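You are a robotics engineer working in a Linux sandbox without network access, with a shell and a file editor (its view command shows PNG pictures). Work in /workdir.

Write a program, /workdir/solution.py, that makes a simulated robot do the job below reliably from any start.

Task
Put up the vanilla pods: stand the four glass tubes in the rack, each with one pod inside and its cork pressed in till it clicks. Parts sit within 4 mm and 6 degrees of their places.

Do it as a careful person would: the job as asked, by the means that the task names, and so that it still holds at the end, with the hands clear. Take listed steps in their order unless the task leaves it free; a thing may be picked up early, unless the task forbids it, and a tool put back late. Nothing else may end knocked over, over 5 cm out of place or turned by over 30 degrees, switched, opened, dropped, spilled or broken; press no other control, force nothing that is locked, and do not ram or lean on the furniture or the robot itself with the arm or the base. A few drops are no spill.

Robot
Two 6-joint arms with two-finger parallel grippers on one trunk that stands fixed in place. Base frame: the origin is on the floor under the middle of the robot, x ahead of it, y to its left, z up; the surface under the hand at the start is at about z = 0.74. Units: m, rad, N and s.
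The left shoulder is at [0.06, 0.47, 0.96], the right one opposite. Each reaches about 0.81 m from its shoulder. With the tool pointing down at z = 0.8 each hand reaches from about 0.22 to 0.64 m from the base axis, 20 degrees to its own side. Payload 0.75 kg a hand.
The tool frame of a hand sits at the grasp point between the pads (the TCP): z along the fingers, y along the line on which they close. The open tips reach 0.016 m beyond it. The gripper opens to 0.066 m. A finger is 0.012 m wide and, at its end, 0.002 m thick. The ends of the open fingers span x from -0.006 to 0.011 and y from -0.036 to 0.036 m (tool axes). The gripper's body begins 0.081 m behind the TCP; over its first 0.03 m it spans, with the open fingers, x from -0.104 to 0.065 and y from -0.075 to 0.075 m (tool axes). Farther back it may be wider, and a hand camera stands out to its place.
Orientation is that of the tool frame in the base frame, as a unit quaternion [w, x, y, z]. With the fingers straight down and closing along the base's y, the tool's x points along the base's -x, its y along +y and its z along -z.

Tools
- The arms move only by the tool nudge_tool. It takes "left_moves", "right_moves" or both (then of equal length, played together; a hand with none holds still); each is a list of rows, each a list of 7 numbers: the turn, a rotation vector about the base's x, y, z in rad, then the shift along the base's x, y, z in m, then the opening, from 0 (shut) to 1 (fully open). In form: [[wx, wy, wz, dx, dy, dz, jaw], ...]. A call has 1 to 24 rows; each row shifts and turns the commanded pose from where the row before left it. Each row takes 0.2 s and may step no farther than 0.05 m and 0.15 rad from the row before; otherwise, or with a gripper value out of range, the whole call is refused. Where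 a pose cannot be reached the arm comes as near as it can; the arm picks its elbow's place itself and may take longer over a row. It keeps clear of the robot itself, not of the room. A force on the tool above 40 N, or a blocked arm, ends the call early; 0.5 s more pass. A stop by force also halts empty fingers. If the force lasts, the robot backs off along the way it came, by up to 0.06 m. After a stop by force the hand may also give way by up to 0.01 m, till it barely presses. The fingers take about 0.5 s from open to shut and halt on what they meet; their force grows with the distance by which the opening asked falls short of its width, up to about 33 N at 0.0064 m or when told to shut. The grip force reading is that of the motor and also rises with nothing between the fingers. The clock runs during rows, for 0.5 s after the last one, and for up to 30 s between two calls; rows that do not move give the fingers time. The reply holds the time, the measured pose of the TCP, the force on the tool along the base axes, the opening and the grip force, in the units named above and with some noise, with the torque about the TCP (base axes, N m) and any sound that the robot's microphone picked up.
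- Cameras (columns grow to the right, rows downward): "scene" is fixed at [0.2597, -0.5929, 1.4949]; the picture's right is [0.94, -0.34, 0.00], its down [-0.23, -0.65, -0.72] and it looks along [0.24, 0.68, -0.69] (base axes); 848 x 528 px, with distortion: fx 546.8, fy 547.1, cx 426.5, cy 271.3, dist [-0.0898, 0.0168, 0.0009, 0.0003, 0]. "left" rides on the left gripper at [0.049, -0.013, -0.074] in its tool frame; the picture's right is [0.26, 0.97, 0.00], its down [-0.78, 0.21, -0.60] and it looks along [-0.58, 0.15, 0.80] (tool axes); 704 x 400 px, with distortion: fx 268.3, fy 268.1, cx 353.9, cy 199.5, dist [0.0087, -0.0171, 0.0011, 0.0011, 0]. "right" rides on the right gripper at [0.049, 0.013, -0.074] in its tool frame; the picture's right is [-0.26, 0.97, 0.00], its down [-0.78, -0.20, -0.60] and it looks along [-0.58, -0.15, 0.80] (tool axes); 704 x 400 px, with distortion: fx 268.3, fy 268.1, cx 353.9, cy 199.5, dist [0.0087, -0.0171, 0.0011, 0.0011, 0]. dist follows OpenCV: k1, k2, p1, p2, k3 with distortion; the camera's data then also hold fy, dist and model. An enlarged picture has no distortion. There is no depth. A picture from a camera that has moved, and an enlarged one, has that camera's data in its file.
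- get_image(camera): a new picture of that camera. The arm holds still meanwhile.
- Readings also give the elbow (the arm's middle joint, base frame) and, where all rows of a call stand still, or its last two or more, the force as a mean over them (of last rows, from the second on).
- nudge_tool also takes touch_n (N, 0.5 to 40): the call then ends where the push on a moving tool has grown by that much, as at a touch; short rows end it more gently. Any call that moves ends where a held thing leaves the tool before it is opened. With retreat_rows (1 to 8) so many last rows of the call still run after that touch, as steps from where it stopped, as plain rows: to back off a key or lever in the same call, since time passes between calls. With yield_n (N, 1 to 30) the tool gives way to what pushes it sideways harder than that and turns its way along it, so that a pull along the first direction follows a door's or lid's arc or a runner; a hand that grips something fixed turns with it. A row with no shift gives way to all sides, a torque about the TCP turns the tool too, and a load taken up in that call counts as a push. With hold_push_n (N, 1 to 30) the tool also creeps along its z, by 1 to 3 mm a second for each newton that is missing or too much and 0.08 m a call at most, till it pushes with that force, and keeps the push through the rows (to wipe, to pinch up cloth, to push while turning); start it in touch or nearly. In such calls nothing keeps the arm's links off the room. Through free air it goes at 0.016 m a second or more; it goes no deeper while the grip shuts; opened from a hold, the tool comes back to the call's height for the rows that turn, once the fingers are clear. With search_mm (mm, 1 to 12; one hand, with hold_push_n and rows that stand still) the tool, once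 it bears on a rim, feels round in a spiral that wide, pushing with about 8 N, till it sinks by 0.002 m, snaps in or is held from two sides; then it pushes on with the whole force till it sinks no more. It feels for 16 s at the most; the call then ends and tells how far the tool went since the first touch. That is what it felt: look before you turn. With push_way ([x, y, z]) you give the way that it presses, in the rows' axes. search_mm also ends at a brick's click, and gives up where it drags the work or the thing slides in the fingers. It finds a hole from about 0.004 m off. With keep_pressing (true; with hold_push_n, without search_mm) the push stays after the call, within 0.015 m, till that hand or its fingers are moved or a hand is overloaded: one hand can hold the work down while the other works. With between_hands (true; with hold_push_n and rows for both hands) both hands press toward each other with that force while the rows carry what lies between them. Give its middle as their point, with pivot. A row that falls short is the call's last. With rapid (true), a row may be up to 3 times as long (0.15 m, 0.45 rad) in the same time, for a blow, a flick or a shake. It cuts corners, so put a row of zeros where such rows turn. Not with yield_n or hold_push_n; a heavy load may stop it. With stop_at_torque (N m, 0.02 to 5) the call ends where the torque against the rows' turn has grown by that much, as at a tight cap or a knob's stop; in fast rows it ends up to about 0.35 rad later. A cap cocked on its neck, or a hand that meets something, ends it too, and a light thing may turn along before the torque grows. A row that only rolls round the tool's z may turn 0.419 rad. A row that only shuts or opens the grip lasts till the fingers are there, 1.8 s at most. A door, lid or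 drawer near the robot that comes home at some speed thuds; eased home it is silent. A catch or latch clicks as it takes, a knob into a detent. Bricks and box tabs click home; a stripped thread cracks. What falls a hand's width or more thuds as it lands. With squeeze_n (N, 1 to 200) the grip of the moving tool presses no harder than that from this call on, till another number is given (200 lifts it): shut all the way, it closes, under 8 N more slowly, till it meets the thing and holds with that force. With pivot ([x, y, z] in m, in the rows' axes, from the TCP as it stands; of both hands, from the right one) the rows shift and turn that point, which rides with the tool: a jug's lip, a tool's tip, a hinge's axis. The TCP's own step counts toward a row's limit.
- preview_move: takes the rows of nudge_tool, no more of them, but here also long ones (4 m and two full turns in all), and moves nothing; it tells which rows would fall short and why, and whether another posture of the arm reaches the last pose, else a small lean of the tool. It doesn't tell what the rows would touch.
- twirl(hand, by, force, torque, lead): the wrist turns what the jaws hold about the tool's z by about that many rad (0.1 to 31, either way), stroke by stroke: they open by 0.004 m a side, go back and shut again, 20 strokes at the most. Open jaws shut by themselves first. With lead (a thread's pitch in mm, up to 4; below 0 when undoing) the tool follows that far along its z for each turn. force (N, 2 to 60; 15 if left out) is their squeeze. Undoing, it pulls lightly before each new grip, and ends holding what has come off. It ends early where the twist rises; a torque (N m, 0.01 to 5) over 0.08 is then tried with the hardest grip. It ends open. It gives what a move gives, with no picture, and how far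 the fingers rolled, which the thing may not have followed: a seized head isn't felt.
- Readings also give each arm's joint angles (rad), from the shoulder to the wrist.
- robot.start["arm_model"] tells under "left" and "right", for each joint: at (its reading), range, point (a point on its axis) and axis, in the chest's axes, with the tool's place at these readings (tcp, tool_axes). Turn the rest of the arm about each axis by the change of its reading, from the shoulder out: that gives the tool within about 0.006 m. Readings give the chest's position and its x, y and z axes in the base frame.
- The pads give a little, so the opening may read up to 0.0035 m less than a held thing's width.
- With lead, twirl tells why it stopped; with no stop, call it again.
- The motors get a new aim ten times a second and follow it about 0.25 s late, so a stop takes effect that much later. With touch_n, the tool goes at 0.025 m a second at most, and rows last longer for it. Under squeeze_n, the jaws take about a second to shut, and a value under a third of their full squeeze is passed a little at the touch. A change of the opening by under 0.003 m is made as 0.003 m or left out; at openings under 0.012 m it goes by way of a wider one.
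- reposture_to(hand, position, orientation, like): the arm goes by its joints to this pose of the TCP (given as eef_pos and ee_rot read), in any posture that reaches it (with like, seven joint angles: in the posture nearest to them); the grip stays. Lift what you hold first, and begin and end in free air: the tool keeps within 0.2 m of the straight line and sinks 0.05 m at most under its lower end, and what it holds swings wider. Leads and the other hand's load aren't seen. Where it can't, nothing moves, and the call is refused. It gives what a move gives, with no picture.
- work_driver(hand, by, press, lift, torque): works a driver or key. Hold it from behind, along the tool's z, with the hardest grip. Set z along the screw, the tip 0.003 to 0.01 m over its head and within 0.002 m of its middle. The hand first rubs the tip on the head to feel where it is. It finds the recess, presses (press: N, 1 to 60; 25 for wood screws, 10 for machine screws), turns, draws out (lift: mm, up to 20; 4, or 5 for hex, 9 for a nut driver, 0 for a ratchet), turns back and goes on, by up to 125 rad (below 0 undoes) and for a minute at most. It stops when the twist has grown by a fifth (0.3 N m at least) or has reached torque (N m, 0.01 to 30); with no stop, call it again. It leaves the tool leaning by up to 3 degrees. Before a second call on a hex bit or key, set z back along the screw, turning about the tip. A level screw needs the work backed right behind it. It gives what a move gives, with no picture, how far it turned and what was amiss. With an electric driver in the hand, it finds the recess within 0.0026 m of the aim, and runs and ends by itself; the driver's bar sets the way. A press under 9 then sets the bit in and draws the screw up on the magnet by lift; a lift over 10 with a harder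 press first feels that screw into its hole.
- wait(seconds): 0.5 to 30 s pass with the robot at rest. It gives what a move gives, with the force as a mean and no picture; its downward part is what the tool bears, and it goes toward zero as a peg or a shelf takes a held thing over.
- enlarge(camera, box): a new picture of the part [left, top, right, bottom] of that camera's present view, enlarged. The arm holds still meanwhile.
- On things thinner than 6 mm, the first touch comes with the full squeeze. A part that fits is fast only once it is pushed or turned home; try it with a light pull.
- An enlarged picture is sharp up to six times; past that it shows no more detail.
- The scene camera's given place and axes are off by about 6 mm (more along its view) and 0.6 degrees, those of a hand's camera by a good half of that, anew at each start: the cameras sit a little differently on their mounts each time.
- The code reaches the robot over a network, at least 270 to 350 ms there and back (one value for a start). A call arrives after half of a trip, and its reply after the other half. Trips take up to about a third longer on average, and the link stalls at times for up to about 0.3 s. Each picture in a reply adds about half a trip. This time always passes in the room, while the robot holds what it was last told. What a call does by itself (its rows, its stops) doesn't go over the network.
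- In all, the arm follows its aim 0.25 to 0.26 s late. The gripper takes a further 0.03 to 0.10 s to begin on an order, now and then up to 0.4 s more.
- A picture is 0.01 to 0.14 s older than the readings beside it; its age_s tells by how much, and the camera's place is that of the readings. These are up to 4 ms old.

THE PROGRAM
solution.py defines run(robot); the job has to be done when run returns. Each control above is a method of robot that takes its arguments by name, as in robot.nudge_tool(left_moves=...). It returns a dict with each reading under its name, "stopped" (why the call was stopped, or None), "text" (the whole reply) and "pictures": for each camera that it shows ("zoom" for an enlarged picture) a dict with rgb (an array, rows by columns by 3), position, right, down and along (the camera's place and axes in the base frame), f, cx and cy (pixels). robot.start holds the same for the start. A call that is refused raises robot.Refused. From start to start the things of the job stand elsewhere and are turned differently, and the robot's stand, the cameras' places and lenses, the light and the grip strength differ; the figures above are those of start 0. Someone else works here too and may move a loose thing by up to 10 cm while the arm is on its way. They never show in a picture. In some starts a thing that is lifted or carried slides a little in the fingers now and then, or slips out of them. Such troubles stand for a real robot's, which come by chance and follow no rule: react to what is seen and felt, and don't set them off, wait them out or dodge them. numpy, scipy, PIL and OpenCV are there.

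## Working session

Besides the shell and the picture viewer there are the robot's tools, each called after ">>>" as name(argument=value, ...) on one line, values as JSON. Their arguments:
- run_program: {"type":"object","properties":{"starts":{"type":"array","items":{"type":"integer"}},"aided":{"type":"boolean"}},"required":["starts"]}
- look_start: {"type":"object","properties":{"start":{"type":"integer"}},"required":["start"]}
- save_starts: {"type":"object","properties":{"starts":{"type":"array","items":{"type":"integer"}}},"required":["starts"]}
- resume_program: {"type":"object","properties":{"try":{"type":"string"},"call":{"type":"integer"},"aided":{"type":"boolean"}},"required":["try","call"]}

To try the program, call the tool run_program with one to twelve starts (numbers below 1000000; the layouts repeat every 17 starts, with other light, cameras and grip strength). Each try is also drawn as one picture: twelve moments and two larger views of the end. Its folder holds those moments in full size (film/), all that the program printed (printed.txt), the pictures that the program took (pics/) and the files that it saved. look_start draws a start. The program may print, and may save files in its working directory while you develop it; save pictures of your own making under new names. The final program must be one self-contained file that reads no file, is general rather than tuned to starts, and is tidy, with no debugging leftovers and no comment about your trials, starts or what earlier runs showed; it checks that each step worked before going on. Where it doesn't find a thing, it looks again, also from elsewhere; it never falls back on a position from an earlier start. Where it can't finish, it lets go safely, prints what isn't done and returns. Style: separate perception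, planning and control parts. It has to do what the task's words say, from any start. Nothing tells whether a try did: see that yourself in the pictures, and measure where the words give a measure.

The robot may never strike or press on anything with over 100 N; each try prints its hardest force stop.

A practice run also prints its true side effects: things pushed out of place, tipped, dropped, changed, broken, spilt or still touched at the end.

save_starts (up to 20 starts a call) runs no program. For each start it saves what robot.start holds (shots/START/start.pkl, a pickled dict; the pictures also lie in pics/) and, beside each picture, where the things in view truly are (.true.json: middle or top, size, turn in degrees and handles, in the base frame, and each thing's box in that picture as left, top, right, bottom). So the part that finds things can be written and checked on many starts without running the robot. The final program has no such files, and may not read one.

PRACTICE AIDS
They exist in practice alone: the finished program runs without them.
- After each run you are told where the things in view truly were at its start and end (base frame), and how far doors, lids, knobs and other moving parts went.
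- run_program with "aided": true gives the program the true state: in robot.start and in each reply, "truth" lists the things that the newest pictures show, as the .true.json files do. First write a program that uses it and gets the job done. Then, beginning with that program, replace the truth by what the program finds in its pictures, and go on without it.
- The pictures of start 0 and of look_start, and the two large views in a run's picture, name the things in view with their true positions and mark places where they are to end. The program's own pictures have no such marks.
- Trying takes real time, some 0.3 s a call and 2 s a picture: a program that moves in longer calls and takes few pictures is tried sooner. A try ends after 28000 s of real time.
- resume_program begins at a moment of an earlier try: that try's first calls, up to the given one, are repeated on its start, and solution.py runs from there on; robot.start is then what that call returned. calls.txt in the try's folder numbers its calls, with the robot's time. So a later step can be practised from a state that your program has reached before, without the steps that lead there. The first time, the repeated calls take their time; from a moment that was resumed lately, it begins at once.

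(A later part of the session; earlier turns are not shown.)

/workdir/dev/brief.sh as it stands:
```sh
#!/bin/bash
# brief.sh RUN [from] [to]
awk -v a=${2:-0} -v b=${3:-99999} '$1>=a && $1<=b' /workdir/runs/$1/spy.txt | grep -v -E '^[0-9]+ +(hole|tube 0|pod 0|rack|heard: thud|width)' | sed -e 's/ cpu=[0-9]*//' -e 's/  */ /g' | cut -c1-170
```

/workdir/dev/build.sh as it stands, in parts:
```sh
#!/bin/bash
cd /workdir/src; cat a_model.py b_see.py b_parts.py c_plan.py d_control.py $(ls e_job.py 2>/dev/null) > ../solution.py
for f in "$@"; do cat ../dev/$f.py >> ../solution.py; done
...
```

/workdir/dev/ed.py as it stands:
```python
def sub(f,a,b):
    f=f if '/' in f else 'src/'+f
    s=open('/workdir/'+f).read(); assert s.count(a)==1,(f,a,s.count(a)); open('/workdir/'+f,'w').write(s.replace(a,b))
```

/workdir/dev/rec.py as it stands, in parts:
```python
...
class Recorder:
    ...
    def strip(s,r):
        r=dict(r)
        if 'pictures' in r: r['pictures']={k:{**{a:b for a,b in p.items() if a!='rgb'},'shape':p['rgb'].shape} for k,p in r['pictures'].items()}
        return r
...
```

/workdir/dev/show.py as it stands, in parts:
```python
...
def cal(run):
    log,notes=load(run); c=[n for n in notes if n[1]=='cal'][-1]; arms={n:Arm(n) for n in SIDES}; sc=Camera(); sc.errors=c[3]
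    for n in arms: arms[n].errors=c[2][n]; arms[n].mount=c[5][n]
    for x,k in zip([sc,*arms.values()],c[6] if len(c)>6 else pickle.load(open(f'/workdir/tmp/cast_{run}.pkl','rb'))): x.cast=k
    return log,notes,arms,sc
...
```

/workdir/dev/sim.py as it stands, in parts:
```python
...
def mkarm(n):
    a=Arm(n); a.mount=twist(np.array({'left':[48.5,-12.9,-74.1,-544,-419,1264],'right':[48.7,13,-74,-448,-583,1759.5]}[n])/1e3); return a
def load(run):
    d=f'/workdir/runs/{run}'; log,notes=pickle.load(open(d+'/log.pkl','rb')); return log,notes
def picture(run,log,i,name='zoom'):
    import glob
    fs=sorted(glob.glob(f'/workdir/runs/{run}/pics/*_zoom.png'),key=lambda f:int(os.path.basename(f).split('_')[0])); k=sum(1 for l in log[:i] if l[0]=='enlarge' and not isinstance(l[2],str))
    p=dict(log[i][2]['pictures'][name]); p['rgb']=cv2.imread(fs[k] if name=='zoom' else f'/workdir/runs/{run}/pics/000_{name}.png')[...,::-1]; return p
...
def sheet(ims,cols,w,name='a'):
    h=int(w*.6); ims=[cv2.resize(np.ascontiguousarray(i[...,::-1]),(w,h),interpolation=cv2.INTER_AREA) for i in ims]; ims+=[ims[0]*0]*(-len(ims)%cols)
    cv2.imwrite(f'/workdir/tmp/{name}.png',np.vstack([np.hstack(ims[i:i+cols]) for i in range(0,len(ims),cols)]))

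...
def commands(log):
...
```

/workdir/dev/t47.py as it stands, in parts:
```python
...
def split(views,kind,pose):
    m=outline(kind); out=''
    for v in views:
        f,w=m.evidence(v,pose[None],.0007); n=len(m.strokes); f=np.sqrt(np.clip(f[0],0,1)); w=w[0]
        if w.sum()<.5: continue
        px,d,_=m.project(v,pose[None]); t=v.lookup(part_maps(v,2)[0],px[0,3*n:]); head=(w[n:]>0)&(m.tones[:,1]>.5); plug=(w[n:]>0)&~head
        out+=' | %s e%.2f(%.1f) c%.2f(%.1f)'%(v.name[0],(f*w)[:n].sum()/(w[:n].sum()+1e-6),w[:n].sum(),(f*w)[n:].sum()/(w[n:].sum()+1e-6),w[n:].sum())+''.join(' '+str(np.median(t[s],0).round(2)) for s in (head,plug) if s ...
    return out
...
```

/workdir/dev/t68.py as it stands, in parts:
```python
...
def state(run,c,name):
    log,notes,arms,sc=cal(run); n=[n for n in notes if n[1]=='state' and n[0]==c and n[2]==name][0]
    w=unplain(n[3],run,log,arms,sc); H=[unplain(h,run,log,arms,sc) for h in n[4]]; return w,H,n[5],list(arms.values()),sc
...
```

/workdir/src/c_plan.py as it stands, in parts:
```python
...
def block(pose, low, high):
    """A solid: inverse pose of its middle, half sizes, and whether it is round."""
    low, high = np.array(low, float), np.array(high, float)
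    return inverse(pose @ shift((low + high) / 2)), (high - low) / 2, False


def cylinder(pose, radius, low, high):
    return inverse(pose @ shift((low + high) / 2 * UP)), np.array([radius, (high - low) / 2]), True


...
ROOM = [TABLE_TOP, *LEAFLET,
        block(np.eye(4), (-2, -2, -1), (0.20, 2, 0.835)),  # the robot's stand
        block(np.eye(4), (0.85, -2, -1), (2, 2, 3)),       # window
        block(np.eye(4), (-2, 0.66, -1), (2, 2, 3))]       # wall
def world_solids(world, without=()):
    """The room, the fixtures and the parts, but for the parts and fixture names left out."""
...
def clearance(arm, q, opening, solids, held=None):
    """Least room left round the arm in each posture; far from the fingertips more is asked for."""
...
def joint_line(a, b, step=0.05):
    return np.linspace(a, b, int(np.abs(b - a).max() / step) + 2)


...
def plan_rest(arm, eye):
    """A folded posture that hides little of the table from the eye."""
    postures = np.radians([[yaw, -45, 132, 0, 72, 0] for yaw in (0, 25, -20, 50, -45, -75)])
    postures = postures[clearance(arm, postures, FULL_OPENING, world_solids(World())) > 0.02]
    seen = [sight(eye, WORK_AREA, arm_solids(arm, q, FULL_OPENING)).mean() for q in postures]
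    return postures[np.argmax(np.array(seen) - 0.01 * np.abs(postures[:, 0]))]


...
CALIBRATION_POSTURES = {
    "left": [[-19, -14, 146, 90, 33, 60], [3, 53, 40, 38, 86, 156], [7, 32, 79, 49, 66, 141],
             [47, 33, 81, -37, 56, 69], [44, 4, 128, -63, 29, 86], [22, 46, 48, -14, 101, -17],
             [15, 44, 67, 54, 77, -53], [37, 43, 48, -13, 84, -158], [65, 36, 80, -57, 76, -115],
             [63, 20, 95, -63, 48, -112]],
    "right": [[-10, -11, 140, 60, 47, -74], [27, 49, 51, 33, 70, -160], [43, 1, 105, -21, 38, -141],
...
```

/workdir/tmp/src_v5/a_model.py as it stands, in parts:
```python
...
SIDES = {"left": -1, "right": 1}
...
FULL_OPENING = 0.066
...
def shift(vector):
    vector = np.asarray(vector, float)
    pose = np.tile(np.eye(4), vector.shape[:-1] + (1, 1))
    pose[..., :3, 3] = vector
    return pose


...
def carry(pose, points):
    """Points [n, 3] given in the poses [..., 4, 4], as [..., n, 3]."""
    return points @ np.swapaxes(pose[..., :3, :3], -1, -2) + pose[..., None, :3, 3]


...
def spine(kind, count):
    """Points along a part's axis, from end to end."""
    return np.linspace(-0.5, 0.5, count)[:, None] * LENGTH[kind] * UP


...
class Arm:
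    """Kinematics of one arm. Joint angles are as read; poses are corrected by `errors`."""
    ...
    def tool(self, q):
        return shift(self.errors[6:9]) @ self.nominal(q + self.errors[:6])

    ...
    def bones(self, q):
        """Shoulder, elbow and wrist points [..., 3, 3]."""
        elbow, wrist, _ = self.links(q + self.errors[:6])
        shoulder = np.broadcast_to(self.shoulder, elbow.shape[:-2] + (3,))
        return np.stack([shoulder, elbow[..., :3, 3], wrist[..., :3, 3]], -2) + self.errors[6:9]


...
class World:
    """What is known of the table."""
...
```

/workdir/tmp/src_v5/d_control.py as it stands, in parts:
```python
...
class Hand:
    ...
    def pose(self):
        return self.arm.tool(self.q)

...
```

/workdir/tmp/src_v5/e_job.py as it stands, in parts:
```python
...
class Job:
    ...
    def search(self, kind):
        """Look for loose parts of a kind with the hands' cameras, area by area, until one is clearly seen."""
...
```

```bash
cd /workdir; dev/brief.sh 021_start43 345 490 | grep -v -E 'reg|held|lower'; dev/brief.sh 021_start47 440 560 | grep -v -E 'reg|held|lower'; dev/brief.sh 021_start52 180 700 | grep -v -E 'reg|held|lower|cork 0'
```

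```text
349 DROP pod 0.6 [416.7 -4.3 954.5]
351 survey t=908
370 world rack [ 0.387 0.049 -0.138] [-0.3 0.5] t|t|t|tp
370 cork 0.74 err[0.6 3.7 0.9] tilt 19/3; 0.67 err[-0.4 1.0 -0.1] tilt 1/0; 0.64 err[-0.4 1.6 -0.3] tilt 1/0; 0.63 err[-0.7 1.9 -0.5] tilt 2/0
370 fetch pod 2 t=947
370 chose right [598.8 -128.4 764.8] lean 23 angle 110
374 near pod 0.78 moved 1.5 err[-0.6 -0.7 0.4] tilt 89/90
387 put_in right 2 t=1001
412 fetch pod 1 t=1061
412 chose right [599.0 -76.3 764.3] lean 22 angle 110
417 near pod 0.84 moved 0.6 err[-0.3 -0.7 0.2] tilt 90/90
422 put_in right 1 t=1089
450 fetch pod 0 t=1147
450 SETBACK in choose no pod is within reach
450 survey t=1147
469 world rack [ 0.387 0.049 -0.138] [-0.2 0.5] t|tp|tp|tp
469 cork 0.68 err[-0.1 2.5 -1.4] tilt 2/0; 0.67 err[-0.2 1.7 -1.3] tilt 1/0; 0.64 err[-0.6 2.0 -0.9] tilt 1/0; 0.50 err[-0.9 0.9 -0.3] tilt 1/3
469 fetch pod 0 t=1196
469 SETBACK in choose no pod is within reach
469 survey t=1196
486 world rack [ 0.387 0.049 -0.138] [-0.3 0.4] t|tp|tp|tp
486 cork 0.66 err[-0.3 1.2 -0.4] tilt 1/0; 0.66 err[-0.3 2.0 -0.5] tilt 2/0; 0.56 err[-0.4 2.0 -1.1] tilt 1/0; 0.53 err[-0.8 0.9 -0.2] tilt 1/3
486 fetch pod 0 t=1244
486 search pod t=1244
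452 world rack [ 0.399 0.037 -0.115] [-0.3 0.2] t|tp|tp|tp
452 cork 0.60 err[-0.2 -0.3 -0.7] tilt 1/0; 0.55 err[-0.4 -0.1 0.3] tilt 0/0; 0.52 err[0.2 -1.4 1.5] tilt 96/90; 0.51 err[1.1 0.5 0.6] tilt 2/0
452 fetch pod 0 t=1164
453 search pod t=1181
493 SETBACK in choose no pod is within reach
493 survey t=1300
508 world rack [ 0.399 0.037 -0.115] [-0.3 0.1] t|tp|tp|tp
508 cork 0.58 err[-0.5 -0.4 0.2] tilt 1/0; 0.50 err[-0.3 -0.2 -0.1] tilt 0/0; 0.49 err[0.4 -1.3 1.1] tilt 96/90; 0.47 err[-0.4 -0.0 0.2] tilt 0/0
508 fetch pod 0 t=1329
508 search pod t=1329
551 chose right [318.8 -491.0 743.6] lean 6 angle 85
553 near pod None
553 SETBACK in fetch the pod is not where it was seen
553 survey t=1482
193 world rack [ 0.387 0.045 -0.206] [-0.4 0.3] |||t
193 fetch tube 2 t=477
193 chose left [576.2 445.1 767.1] lean 0 angle 90
196 near tube 0.54 moved 3.8 err[-0.1 0.2 -0.2] tilt 90/90
205 put_in left 2 t=526
252 fetch tube 1 t=641
252 chose left [563.4 264.5 766.9] lean 0 angle 90
255 near tube 0.62 moved 33.1 err[-0.4 -0.4 -0.1] tilt 90/90
258 near tube 0.57 moved 0.5 err[-0.3 -0.3 -0.4] tilt 90/90
262 put_in left 1 t=664
281 fetch tube 0 t=710
281 chose left [572.6 327.5 767.0] lean 0 angle 90
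285 near tube None
285 SETBACK in fetch the tube is not where it was seen
285 survey t=720
289 moved tube board [-0.009 -0.023 0.087]
302 world rack [ 0.387 0.045 -0.206] [-0.4 0.2] |t|t|t
302 fetch tube 0 t=762
302 chose left [566.9 295.3 766.8] lean 13 angle 80
306 near tube 0.44 moved 8.6 err[0.8 -1.2 -3.6] tilt 90/94
313 put_in left 0 t=810
315 SETBACK in put_in the left arm has no free path
315 survey t=820
335 world rack [ 0.387 0.045 -0.206] [-0.4 0.2] |t|t|t
335 put_in left 0 t=873
346 survey t=924
366 world rack [ 0.387 0.045 -0.206] [-0.5 0.2] |t|t|t
366 lay_down left 0 t=977
372 survey t=1009
387 world rack [ 0.387 0.045 -0.206] [-0.5 0.2] |t|t|t
387 fetch tube 0 t=1038
387 search tube t=1038
393 chose left [403.3 222.6 751.7] lean 10 angle 80
396 near tube 0.65 moved 0.8 err[0.2 -0.1 -0.5] tilt 90/90
404 put_in left 0 t=1100
426 survey t=1152
444 world rack [ 0.387 0.045 -0.204] [-0.6 0.0] t|t|t|t
444 fetch pod 3 t=1197
444 chose right [604.4 -275.2 764.1] lean 11 angle 100
448 near pod 0.58 moved 3.3 err[1.9 0.4 0.4] tilt 90/90
456 put_in right 3 t=1245
488 fetch pod 2 t=1315
488 chose right [604.4 -223.4 764.2] lean 16 angle 105
492 near pod 0.68 moved 2.0 err[-0.2 0.2 0.2] tilt 90/90
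504 DROP pod 0.45 [467.1 -54.4 908.6]
506 survey t=1360
526 world rack [ 0.387 0.045 -0.204] [-0.5 0.1] t|t|t|tp
526 fetch pod 2 t=1412
526 chose right [604.6 -171.2 763.7] lean 21 angle 110
531 near pod 0.61 moved 1.9 err[0.5 0.5 0.2] tilt 90/90
539 put_in right 2 t=1460
560 fetch pod 1 t=1508
560 chose right [604.4 -119.2 763.4] lean 22 angle 110
565 near pod 0.60 moved 2.1 err[-0.5 -0.0 0.3] tilt 90/90
578 put_in right 1 t=1550
608 fetch pod 0 t=1617
608 chose right [472.6 -39.6 750.9] lean 17 angle 80
612 near pod 0.76 moved 4.8 err[-0.8 1.0 -1.0] tilt 95/96
622 DROP pod 0.45 [351.3 -13.5 928.8]
624 survey t=1658
644 world rack [ 0.387 0.045 -0.204] [-0.5 0.1] t|tp|tp|tp
644 fetch pod 0 t=1708
644 SETBACK in choose no pod is within reach
644 survey t=1708
658 world rack [ 0.387 0.045 -0.204] [-0.5 0.0] t|tp|tp|tp
658 fetch pod 0 t=1755
658 search pod t=1755
676 SETBACK in search the right arm stopped: out of reach
676 survey t=1827
693 world rack [ 0.387 0.045 -0.204] [-0.5 0.1] t|tp|tp|tp
693 fetch pod 0 t=1861
693 search pod t=1861
```

```bash
cd /workdir/dev; python show.py 021_start52 193 262 | grep -v enlarge | cut -c1-130; python show.py 021_start52 672 678 | cut -c1-250
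```

```text
193 477 l 13 [ 255.9  468.8 1043.2] lag [ -3   4 -10  -2   2   0] F [-2  0  2] w0.0 
   > fetch ['tube', 2]
   > choose ['tube', 2]
194 506 l 22 [598.1 444.5 829.1] lag [  0 -15  -3   1  -9   1] F [-14   1   0] w41.8 
197 511 l 6 [598.6 443.9 795.7] lag [  1 -18  -7   0   0  -1] F [ 6  0 -1] w41.8 
198 512 l 4 [598.2 443.5 799.1] lag [  0 -14  -9   5  -4   1] F [2 0 1] w41.8 
199 514 l 4 [599.1 441.8 798.2] lag [  0 -14 -10  -2   2   3] F [ 9 -1  1] w41.8 
   settle 2 [-0.6  1.3 -4.1] [-0.  -0.8 -1.6] [-0.5  0.4 -0. ]
200 516 l 7 [599.1 443.8 771.2] lag [  3 -15  -9   0   1  -1] F [2 0 1] w41.8 
201 518 l 4 [600.2 441.8 771.2] lag [  0 -14  -9  -4   6   1] F [ 5 -1  1] w41.8 
202 520 l 4 [599.2 443.5 771. ] lag [  0 -14 -10   2   4  -3] F [ 1  0 -1] w41.8 
203 521 l 4 [598.9 442.8 771.2] lag [  0 -14  -8   1   0   5] F [-4  0  0] w41.8 
   settle 3 [-0.   1.2 -0.6] [-0.3  0.2 -0.6] [-0.3  0.1 -0.3]
204 523 l 4 [597.7 442.8 771.2] lag [  0 -14  -8   1  -6  -2] F [-11   0   0] w22.6 
205 526 l 9 [597.8 443.5 823. ] lag [  3 -32  -5  -1   1   3] F [ 7 -1 -5] w22.6 
   > put_in ['left', 2]
206 532 r 22 [ 473.2 -467.2 1021.6] lag [ -3   0 -17  -1 -14  -2] F [-8 -2 -2] w0.0 
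207 537 r 22 [320.5  -3.2 936. ] lag [ -7 -13 -18  15  -7 -15] F [-1 -3 -1] w0.0 
208 541 l 15 [519.1 228.4 889.3] lag [  1 -39   0  13   2  -5] F [18 -3 -6] w23.2 
209 545 l 15 [411.8  44.  915.4] lag [ -1 -28  -7   3   3   2] F [ 0  0 -4] w23.2 
210 547 l 4 [413.3  45.4 917.6] lag [ -1 -25  -7   3   5   2] F [-1  1 -2] w23.2 
   settle 1 [-2.  -0.3 -3.1] [-0.3 -0.1 -0.8] [-0.3  0.1 -0.1]
211 548 r 4 [322.   -0.9 939.5] lag [-10 -16 -11  13  -8 -13] F [ 1  5 -1] w0.0 
213 554 r 19 [396.2 -82.1 870.4] lag [ -8   1 -23   4   1   1] F [ -7 -11   1] w0.0 
214 559 r 19 [387.3 -65.6 831.6] lag [ -2  -3 -23   1   1  14] F [-11 -10   2] w0.0 
215 563 r 19 [434.6 -39.3 879. ] lag [  7 -16 -56  35   1  14] F [-17 -15  -5] w0.0 
218 569 r 11 [448.4 -77.5 904.6] lag [  6 -23 -16  -1  -1  15] F [ 8  3 -4] w0.0 
219 573 l 16 [323.8  21.8 947.2] lag [  2 -37 -12  -1   6   0] F [ 3 -4 -8] w22.6 
220 577 l 16 [410.6  41.9 925.7] lag [ -2 -20  -5   1  -7  -3] F [ 0  0 -2] w22.6 
221 579 l 4 [410.7  42.5 920.5] lag [ -1 -23 -13   2   2  -2] F [ 1  0 -4] w22.6 
222 581 l 4 [412.3  40.6 925. ] lag [ -1 -23  -1   2  -6   0] F [ 5 -5  1] w22.6 
223 582 l 4 [410.7  42.2 922.9] lag [ -1 -21  -9   0  -3   0] F [ 3 -5 -1] w22.6 
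224 584 l 4 [411.5  41.4 923.3] lag [ -1 -22  -7   3  -1  -4] F [ 3 -4  0] w22.6 
   settle 4 [-1.8  0.7  3. ] [ 0.3 -0.3  0.6] [-0.2 -0.4 -0.2]
225 586 r 4 [443.3 -76.8 903.4] lag [  2 -21 -21  -2   0  19] F [ 6  2 -4] w0.0 
227 591 r 9 [470.5 -64.7 905.4] lag [ -1 -10 -29   4   5  14] F [-3 -1  0] w0.0 
229 596 r 15 [383.7 -74.8 908.1] lag [  1 -15 -12  -5  -2  18] F [ 5  3 -2] w0.0 
232 602 r 13 [441.  -70.6 919.1] lag [  0  -9 -25  -5   9  13] F [-8 -4  0] w0.0 
233 605 l 9 [413.4  39.1 922.3] lag [  0 -22  -7  -4  -5   1] F [-3  6 -3] w22.6 
234 607 l 4 [413.9  37.8 923.7] lag [ -1 -20  -7  -3   0   5] F [ 1 -3 -1] w22.6 
235 608 l 4 [413.5  37.8 923.5] lag [ -1 -21  -7  -4   1   3] F [ 1 -1 -2] w22.6 
236 610 l 4 [413.6  39.8 923.4] lag [ -1 -21  -7  -2  -6   1] F [-1  2 -1] w22.6 
237 612 l 4 [413.8  39.3 924.1] lag [ -1 -21  -5  -2  -8   2] F [ 0  0 -1] w22.6 
238 613 l 4 [414.   38.8 924.2] lag [ -1 -21  -2  -2 -10   0] F [-3  6 -3] w22.6 
   settle 5 [-0.7  0.8 -0.7] [ 0.3 -0.   1.2] [-0.2  0.1  0.2]
240 620 r 22 [ 260.3 -143.9  825.5] lag [  2 -26  -5 -10   4   5] F [ 4  7 -6] w0.0 
241 624 r 21 [195.3 -26.8 935.8] lag [ -4 -14  -1 -15  -2  12] F [-1  7 -2] w0.0 
   > lower ['left']
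244 629 l 5 [413.   40.7 914.7] lag [  1 -16 -10  -3  -5   2] F [-6 10 -2] w22.6 
245 630 l 4 [412.8  40.2 914.7] lag [  0 -18  -3  -5 -12   4] F [-3  4  0] w22.6 
   settle 1 [0.1 1.  1. ] [-0.2  0.2  0.9] [-0.2  0.  -0. ]
246 633 l 8 [414.8  39.1 895.3] lag [  3 -19  -3  -5  -4   6] F [-3  8 -2] w22.6 
247 635 l 7 [414.4  39.8 869.6] lag [  4 -14 -10  -4   0   5] F [-5 10 -1] w22.6 
248 637 l 2 [413.8  38.5 870.7] lag [  0 -14  -8   3  -2  -4] F [-2  4  1] w35.7 
249 639 l 6 [401.5  39.7 887.3] lag [ -2 -27  -5   0  -5   2] F [ 4 -8 -2] w35.7 
250 641 l 7 [386.2  42.2 920.4] lag [  3 -23  -8  -8   0   4] F [ 2 -4 -2] w35.7 
   > fetch ['tube', 1]
   > choose ['tube', 1]
253 648 l 19 [588.5 265.2 837.4] lag [  6 -14  -6  -1  -5   1] F [-6  2  2] w41.8 
256 653 l 6 [584.2 239.2 831.3] lag [ -2 -21  -4   0  -5   0] F [-13   7   0] w41.8 
259 657 l 6 [585.4 241.1 799.8] lag [ -1 -19  -7   3  -1  -3] F [ 4 -3  1] w41.8 
   settle 0 [ 0.3 -0.3  0.1] [ 0.3 -0.3  0.1] [ 0.1 -0.2  0.1]
260 659 l 7 [584.2 241.6 772.1] lag [ -1 -16 -11   5  -3  -4] F [-7  4  1] w41.8 
   settle 0 [-0.9  0.3  0.5] [-0.9  0.3  0.5] [0.2 0.  0. ]
261 662 l 4 [584.5 241.5 772.1] lag [ -1 -16 -11   5  -1  -4] F [-1  0  1] w22.6 
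672 1816 r 17 [ 257.4 -589.9  946.5] lag [10  4  4 14 -8 -6] F [ 0 -1  5] w0.0 
673 1820 r 16 [ 313.5 -437.7  862.3] lag [ 8 -3 -7  6  2  1] F [ 0  1 -1] w0.0 
674 enlarge right
675 1826 r 23 [ 131.4 -367.2  890.8] lag [  2   0   2   2 -11  -3] F [ 6  3 -1] w0.0 
676 1827 r 22 [ 132.3 -369.3  890.8] lag [ 991 -208   79 -927 -152 2273] F [ 7  4 -1] w0.0 
   > survey []
677 reposture_to 
```

```bash
cd /workdir; dev/brief.sh 021_start52 150 262; cd dev; cat > t73.py <<'E'
from t68 import *
run='021_start52'; w,H,Q,A,sc=state(run,205,'put_in'); log,notes,arms,sc=cal(run); C=commands(log)
arm=A[0]; held=H[0]; S=world_solids(w)
print(held.pose.round(3))
qa,qb=j6(log[205][2],'left'),j6(log[208][2],'left')
for q in joint_line(qa,qb,.08):
    T=arm.tool(q); P=T@held.pose; print((T[:3,3]*1e3).round(),(carry(P,spine('tube',2))*1e3).round().tolist(),'%.0f'%(1e3*clearance(arm,q,.023,S,held)))
for i in (213,214,215,218): 
    q=j6(log[i][2],'right'); print(i,np.degrees(q).round(),np.degrees(C[i]['right']).round(),clearance(A[1],q,0,S),A[1].bones(q).round(3).tolist(),log[i][2]['text'][-200:].replace('\n',' | ') if 0 else '')
E
python t73.py
```

```text
156 lower True [0.4 1.1 0.7]
161 fetch tube 2 t=405
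161 chose left [567.6 325.1 766.9] lean 0 angle 90
165 near tube 0.57 moved 1.6 err[-0.4 0.1 -0.4] tilt 90/90
172 stopped in row 9 (left hand): the held thing left the tool; the commanded pose is now the measured o [ 5. -2. 1.] [0. 3. 1.]
175 SETBACK in fetch the left arm stopped: stopped in row 9 (left hand): the held thing left the tool; the commanded pose is now the measured one
175 survey t=437
193 world rack [ 0.387 0.045 -0.206] [-0.4 0.3] |||t
193 cork 0.53 err[0.1 -0.1 0.0] tilt 179/180; 0.53 err[-0.6 0.3 0.5] tilt 0/0; 0.44 err[-0.0 0.7 -0.1] tilt 2/3; 0.44 err[-0.0 0.4 0.2] tilt 1/0
193 fetch tube 2 t=477
193 chose left [576.2 445.1 767.1] lean 0 angle 90
196 near tube 0.54 moved 3.8 err[-0.1 0.2 -0.2] tilt 90/90
205 put_in left 2 t=526
212 reg right True [0.7 0.1 0.1] head 50
216 reg right True [-0.6 -0.5 0.2] head 134
217 reg scene True [0.1 -0.2 0.5] head 53
217 held tube 0.20 foot moved [-12.9 -96.3 72.3] err[-4.0 -1.8 4.2] tilt 72/58 
226 reg right True [-0.7 0.3 0.3] head 124
228 reg right True [-1.0 0.1 0.1] head 138
230 reg right True [-0.3 1.3 -0.8] head 97
231 reg scene True [0.3 0.4 -0.7] head 53
231 held tube 0.30 foot moved [-18.4 10.9 1.4] err[-0.4 1.8 -0.5] tilt 9/9 
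239 reg right True [-0.3 -0.1 0.4] head 124
242 reg right True [-0.1 -0.7 0.4] head 16
243 reg scene True [0.3 0.4 -0.8] head 53
243 held tube 0.22 foot moved [0.8 -2.8 -0.8] err[-0.5 -0.2 -1.0] tilt 1/1 
247 lower True [1.4 0.3 1.3]
252 fetch tube 1 t=641
252 chose left [563.4 264.5 766.9] lean 0 angle 90
255 near tube 0.62 moved 33.1 err[-0.4 -0.4 -0.1] tilt 90/90
258 near tube 0.57 moved 0.5 err[-0.3 -0.3 -0.4] tilt 90/90
262 put_in left 1 t=664
[[ 0.     0.    -1.     0.023]
 [-0.211  0.977  0.     0.   ]
 [ 0.977  0.211  0.     0.005]
 [ 0.     0.     0.     1.   ]]
[598. 444. 823.] [[492.0, 451.0, 820.0], [657.0, 440.0, 817.0]] 38
[592. 427. 823.] [[488.0, 441.0, 822.0], [651.0, 418.0, 816.0]] 41
[587. 410. 824.] [[483.0, 431.0, 823.0], [645.0, 397.0, 817.0]] 42
[581. 394. 826.] [[479.0, 422.0, 825.0], [638.0, 376.0, 819.0]] 41
[575. 377. 828.] [[476.0, 412.0, 826.0], [631.0, 356.0, 822.0]] 42
[570. 361. 832.] [[473.0, 402.0, 827.0], [623.0, 335.0, 826.0]] 38
[564. 345. 835.] [[470.0, 392.0, 829.0], [616.0, 315.0, 832.0]] 41
[558. 329. 840.] [[467.0, 382.0, 830.0], [608.0, 296.0, 839.0]] 41
[552. 313. 845.] [[465.0, 371.0, 830.0], [600.0, 277.0, 846.0]] 45
[547. 298. 851.] [[464.0, 360.0, 831.0], [592.0, 259.0, 855.0]] 45
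[541. 283. 857.] [[462.0, 349.0, 832.0], [584.0, 242.0, 865.0]] 47
[535. 269. 865.] [[461.0, 337.0, 833.0], [575.0, 226.0, 876.0]] 49
[530. 255. 872.] [[460.0, 324.0, 834.0], [567.0, 211.0, 888.0]] 53
[524. 241. 881.] [[459.0, 311.0, 835.0], [559.0, 197.0, 900.0]] 58
[519. 228. 889.] [[459.0, 298.0, 837.0], [551.0, 184.0, 914.0]] 56
213 [ 56.  29.  89. -24.  51.  45.] [ 55.  29.  88. -24.  51.  45.] 0.07415183019638061 [[0.06, -0.47, 0.959], [0.169, -0.307, 1.194], [0.318, -0.087, 1.054]] 
214 [ 43.  41.  75.  23.  66. 100.] [ 43.  41.  73.  24.  66. 101.] 0.04101990700960159 [[0.06, -0.47, 0.959], [0.236, -0.305, 1.146], [0.435, -0.12, 1.018]] 
215 [ 30.  52.  63.  66.  81. 154.] [ 31.  52.  60.  68.  81. 154.] 0.04759644716978073 [[0.06, -0.47, 0.959], [0.296, -0.33, 1.094], [0.529, -0.192, 0.966]] 
218 [ 25.  43.  83.  80.  74. 114.] [ 25.  42.  82.  80.  74. 114.] 0.07789202779531479 [[0.06, -0.47, 0.959], [0.284, -0.364, 1.138], [0.505, -0.259, 0.964]] 
```

```bash
cd /workdir/dev; cat > t73.py <<'E'
from t68 import *
run='021_start52'; log,notes,arms,sc=cal(run)
sheet([picture(run,log,i)['rgb'] for i in (195,196,212,216,217,255)],3,520)
for i in (204,205,208,209): print(i,log[i][2]['text'].replace('\n',' | ')[:420])
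E
python t73.py
```

```text
204 t: 523.4 | left_eef_pos: [0.5995, 0.4403, 0.7722] | left_ee_rot: [0.012, 0.051, 0.999, 0.002] | left_ft_force: [-10.6, 0.5, 0.5] | left_mean force: [-1.32, 0.04, 0.26] | left_moment: [0.07, -0.27, -0.05] | left_gripper_width: 0.0226 | left_finger_force: 19.4 | left_joint angles: [0.056, 0.871, 0.0, 1.168, -0.003, 1.079, -0.044] | left_elbow: [0.3279, 0.4552, 1.108] | right_eef_pos: [0.1108, -0.6665, 1.0504] | right_e
205 t: 526.0 | left_eef_pos: [0.5997, 0.4408, 0.824] | left_ee_rot: [0.008, 0.05, 0.999, 0.003] | left_ft_force: [6.8, -0.6, -5.1] | left_moment: [0.06, -0.32, -0.06] | left_gripper_width: 0.0226 | left_finger_force: 18.8 | left_joint angles: [0.056, 0.796, 0.0, 1.127, -0.007, 1.203, -0.042] | left_elbow: [0.316, 0.456, 1.1269] | right_eef_pos: [0.1108, -0.6665, 1.0504] | right_ee_rot: [0.152, 0.599, 0.777, -0.115] | rig
208 t: 541.2 | left_eef_pos: [0.5195, 0.2259, 0.8873] | left_ee_rot: [0.064, 0.475, 0.782, -0.398] | left_ft_force: [17.8, -3.4, -5.7] | left_moment: [0.15, -0.1, -0.03] | left_gripper_width: 0.0232 | left_finger_force: 18.3 | left_joint angles: [0.206, 0.757, 0.0, 1.208, 0.822, 1.435, -1.115] | left_elbow: [0.304, 0.419, 1.137] | right_eef_pos: [0.3237, -0.0074, 0.9363] | right_ee_rot: [-0.363, 0.802, -0.398, 0.258] | r
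209 t: 545.0 | left_eef_pos: [0.4078, 0.0426, 0.9098] | left_ee_rot: [0.448, 0.555, 0.463, -0.526] | left_ft_force: [0.2, 0.3, -3.6] | left_moment: [0.12, -0.04, 0.22] | left_gripper_width: 0.0232 | left_finger_force: 18.3 | left_joint angles: [0.545, 0.737, 0.0, 1.674, 1.824, 1.288, -2.449] | left_elbow: [0.2701, 0.3431, 1.142] | right_eef_pos: [0.3237, -0.0073, 0.9365] | right_ee_rot: [-0.363, 0.802, -0.398, 0.258] | r
```

View /workdir/tmp/a.png

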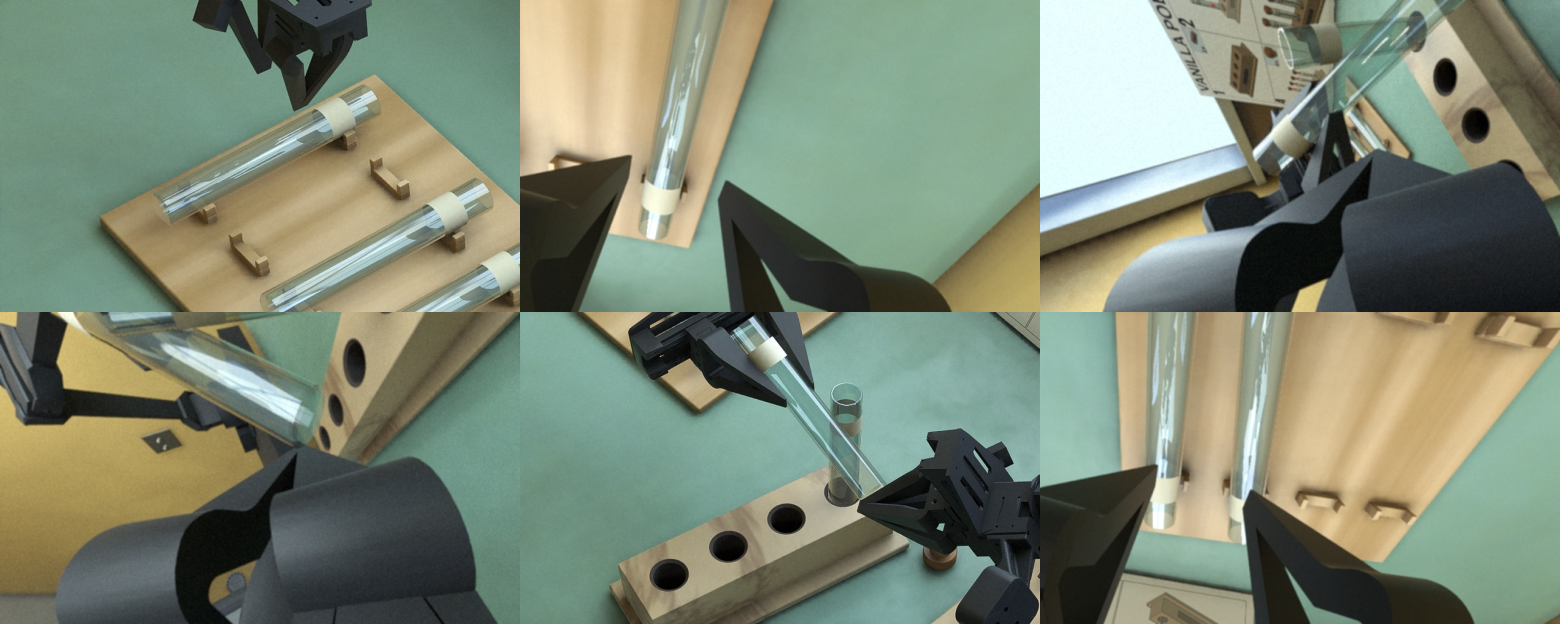

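```bash
cd /workdir/dev; cat > t73.py <<'E'
from t68 import *
import re,glob
log,notes,arms,sc=cal('021_start52')
print([(i,log[i][2].get('left_gripper_width'),log[i][2].get('left_finger_force')) for i in range(204,210)])
N=collections.Counter()
for f in sorted(glob.glob('/workdir/runs/0[12][0189]_*/spy.txt')):
    first=False
    for l in open(f):
        if ' fetch ' in l and 'SETBACK' not in l: first=True
        m=re.search(r'held (\w+) ([\d.]+) foot moved \[(.*?)\](.*)',l)
        if m:
            d=np.linalg.norm([float(x) for x in m[3].split()]); N[m[1]]+=first
            if d>9: print(f.split('/')[-2],l.split()[0],m[1],'first' if first else 'again','%.0f'%d,m[3],m[4][:50])
            first=False
        if 'left the tool' in l and 'stopped in row' in l and 'SETBACK' not in l: print('   SLIP',f.split('/')[-2],l[:70].strip())
print(N)
E
python t73.py
```

```text
[(204, 0.0226, 19.4), (205, 0.0226, 18.8), (206, 0.0226, 19.7), (207, 0.0226, 19.1), (208, 0.0232, 18.3), (209, 0.0232, 18.3)]
   SLIP 018_start14 146     stopped in row 5 (left hand): the held thing left the tool; th
   SLIP 019_start20 573     stopped in row 8 (right hand): the held thing left the tool; t
019_start27 281 pod first 11 6.5 -8.4 -0.4  err[1.2 -0.8 -1.6] tilt 6/6 tube off [0.4 -1.1 0.
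019_start31 382 pod first 13 2.9 12.7 0.1  err[0.5 -0.4 -0.0] tilt 7/8 tube off [-0.6 -0.5 0
020_start43 205 tube first 24 -9.1 -22.5 2.2  err[-1.3 1.6 -0.9] tilt 19/19 
   SLIP 020_start43 617     stopped in row 6 (right hand): the held thing left the tool; t
   SLIP 021_start52 172     stopped in row 9 (left hand): the held thing left the tool; th
021_start52 217 tube first 121 -12.9 -96.3 72.3  err[-4.0 -1.8 4.2] tilt 72/58 
021_start52 231 tube again 21 -18.4 10.9 1.4  err[-0.4 1.8 -0.5] tilt 9/9 
Counter({'tube': 105, 'pod': 87, 'cork': 74})
```

```bash
cd /workdir/dev; cat > t73.py <<'E'
from t68 import *
import glob
for d in sorted(glob.glob('/workdir/runs/0[12][0189]_*/log.pkl')):
    run=d.split('/')[-2]; log,notes=load(run)
    for i,(n,kw,r) in enumerate(log):
        if isinstance(r,str): print(run,i,'REFUSED',r[:150]); continue
        if n=='nudge_tool' and ('out of reach' in r['text'] or (r['stopped'] and 'left the tool' not in r['stopped'])):
            h='left' if 'left_moves' in kw else 'right'
            print(run,i,h,np.degrees(j6(r,h)).round(),r[h+'_eef_pos'],[l for l in r['text'].split('\n') if not l.startswith(('t:','left','right','chest'))])
E
python t73.py
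```

```text
020_start40 78 right [ 51.  60.  47. -14.  45.  30.] [0.5055, 0.0305, 0.7926] ['stops so far: 1, the hardest at 40 N', 'stopped in row 4 (right hand): the force on the tool passed its limit at 40 N (the readings are from after the stop); the commanded pose is now the measured one']
021_start40 82 right [ 51.  60.  47. -13.  45.  29.] [0.5054, 0.0296, 0.7924] ['stops so far: 1, the hardest at 40 N', 'stopped in row 4 (right hand): the force on the tool passed its limit at 40 N (the readings are from after the stop); the commanded pose is now the measured one']
021_start52 676 right [ 38. -15. 146.  10.  76. -12.] [0.1307, -0.3719, 0.8923] []
021_start52 711 right [ 39. -14. 146.  10.  76. -11.] [0.1313, -0.3706, 0.8902] []
```

```bash
cd /workdir/dev; cat > t73.py <<'E'
from t68 import *
log,notes,arms,sc=cal('021_start52'); C=commands(log)
for i in (673,675,676,677,678,710,711):
    n,kw,r=log[i]
    if n!='enlarge': print(i,n,np.degrees(j6(r,'right')).round(),np.degrees(C[i]['right']).round()); print('   ',[l for l in r['text'].split('\n') if 'reach' in l or 'short' in l])
print(np.array(log[676][1]['right_moves']).round(3)[:5])
E
python t73.py
```

```text
673 nudge_tool [ -30.    8.  144.   59.   64. -147.] [ -29.    7.  143.   59.   64. -147.]
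    []
675 nudge_tool [ 38. -15. 146.  11.  76. -14.] [ 38. -15. 146.  11.  76. -14.]
    []
676 nudge_tool [ 38. -15. 146.  10.  76. -12.] [ 95. -27. 151. -43.  67. 118.]
    ["right hand out of reach, approached as far as the arm can: row 1 (row 1: the arm would meet the robot's body; short by 0.003 m and 0.052 rad)"]
677 reposture_to [ 39. -15. 146.  10.  76. -12.] [ 38. -15. 146.  10.  76. -12.]
    []
678 nudge_tool [-25. -32. 138.   4.  74.  -5.] [-26. -33. 138.   4.  73.  -5.]
    []
710 nudge_tool [ 37. -13. 146.  12.  76. -14.] [ 38. -14. 146.  11.  76. -14.]
    []
711 nudge_tool [ 39. -14. 146.  10.  76. -11.] [ 95. -27. 151. -43.  67. 118.]
    ["right hand out of reach, approached as far as the arm can: row 2 (row 2: the arm would meet the robot's body; short by 0.006 m and 0.087 rad)"]
[[-0.067 -0.059 -0.023  0.002 -0.005  0.     0.   ]
 [-0.06  -0.066 -0.025  0.003 -0.004  0.001  0.   ]
 [-0.052 -0.071 -0.027  0.004 -0.004  0.001  0.   ]
 [-0.044 -0.076 -0.029  0.004 -0.003  0.002  0.   ]
 [-0.035 -0.08  -0.03   0.005 -0.002  0.002  0.   ]]
```

```bash
cd /workdir/dev; cat > e1.py <<'E'
from ed import sub
sub('c_plan.py','''        block(np.eye(4), (-2, -2, -1), (0.20, 2, 0.835)),  # the robot's stand
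''','''        block(np.eye(4), (-2, -2, -1), (0.20, 2, 0.835)),  # the robot's stand, and the arms' bases on it
        *(cylinder(shift(Arm(name).shoulder), 0.06, -0.15, 0.04) for name in SIDES),
''')
E
python e1.py; cat > t73.py <<'E'
from t68 import *
log,notes,arms,sc=cal('021_start52'); C=commands(log); S=world_solids(World())
for i in (673,675,710): print(clearance(arms['right'],j6(log[i][2],'right'),0,S))
for n in SIDES:
    a=mkarm(n); print(clearance(a,np.radians(CALIBRATION_POSTURES[n]),0,S).round(3),np.degrees(plan_rest(a,np.array([.26,-.59,1.49]))),clearance(a,np.radians([[yaw, -45, 132, 0, 72, 0] for yaw in (0, 25, -20, 50, -45, -75)]),FULL_OPENING,S).round(3))
E
python t73.py; sed -i 's/^CAP=6;/CAP=12;/' spy.py; ./build.sh spy rec; free -m
```

```text
0.04987710506916046
0.027094012254476548
0.0296372604906559
[0.063 0.053 0.132 0.133 0.128 0.081 0.094 0.166 0.076 0.116] [  0. -45. 132.   0.  72.   0.] [ 0.098  0.073  0.04   0.015 -0.034 -0.096]
[0.125 0.135 0.195 0.178 0.19  0.09  0.086 0.093 0.078 0.103] [-75. -45. 132.   0.  72.   0.] [0.098 0.098 0.098 0.098 0.098 0.098]
2455 ../solution.py
               total        used        free      shared  buff/cache   available
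Mem:            3984         370        3348          13         512        3614
Swap:              0           0           0
```

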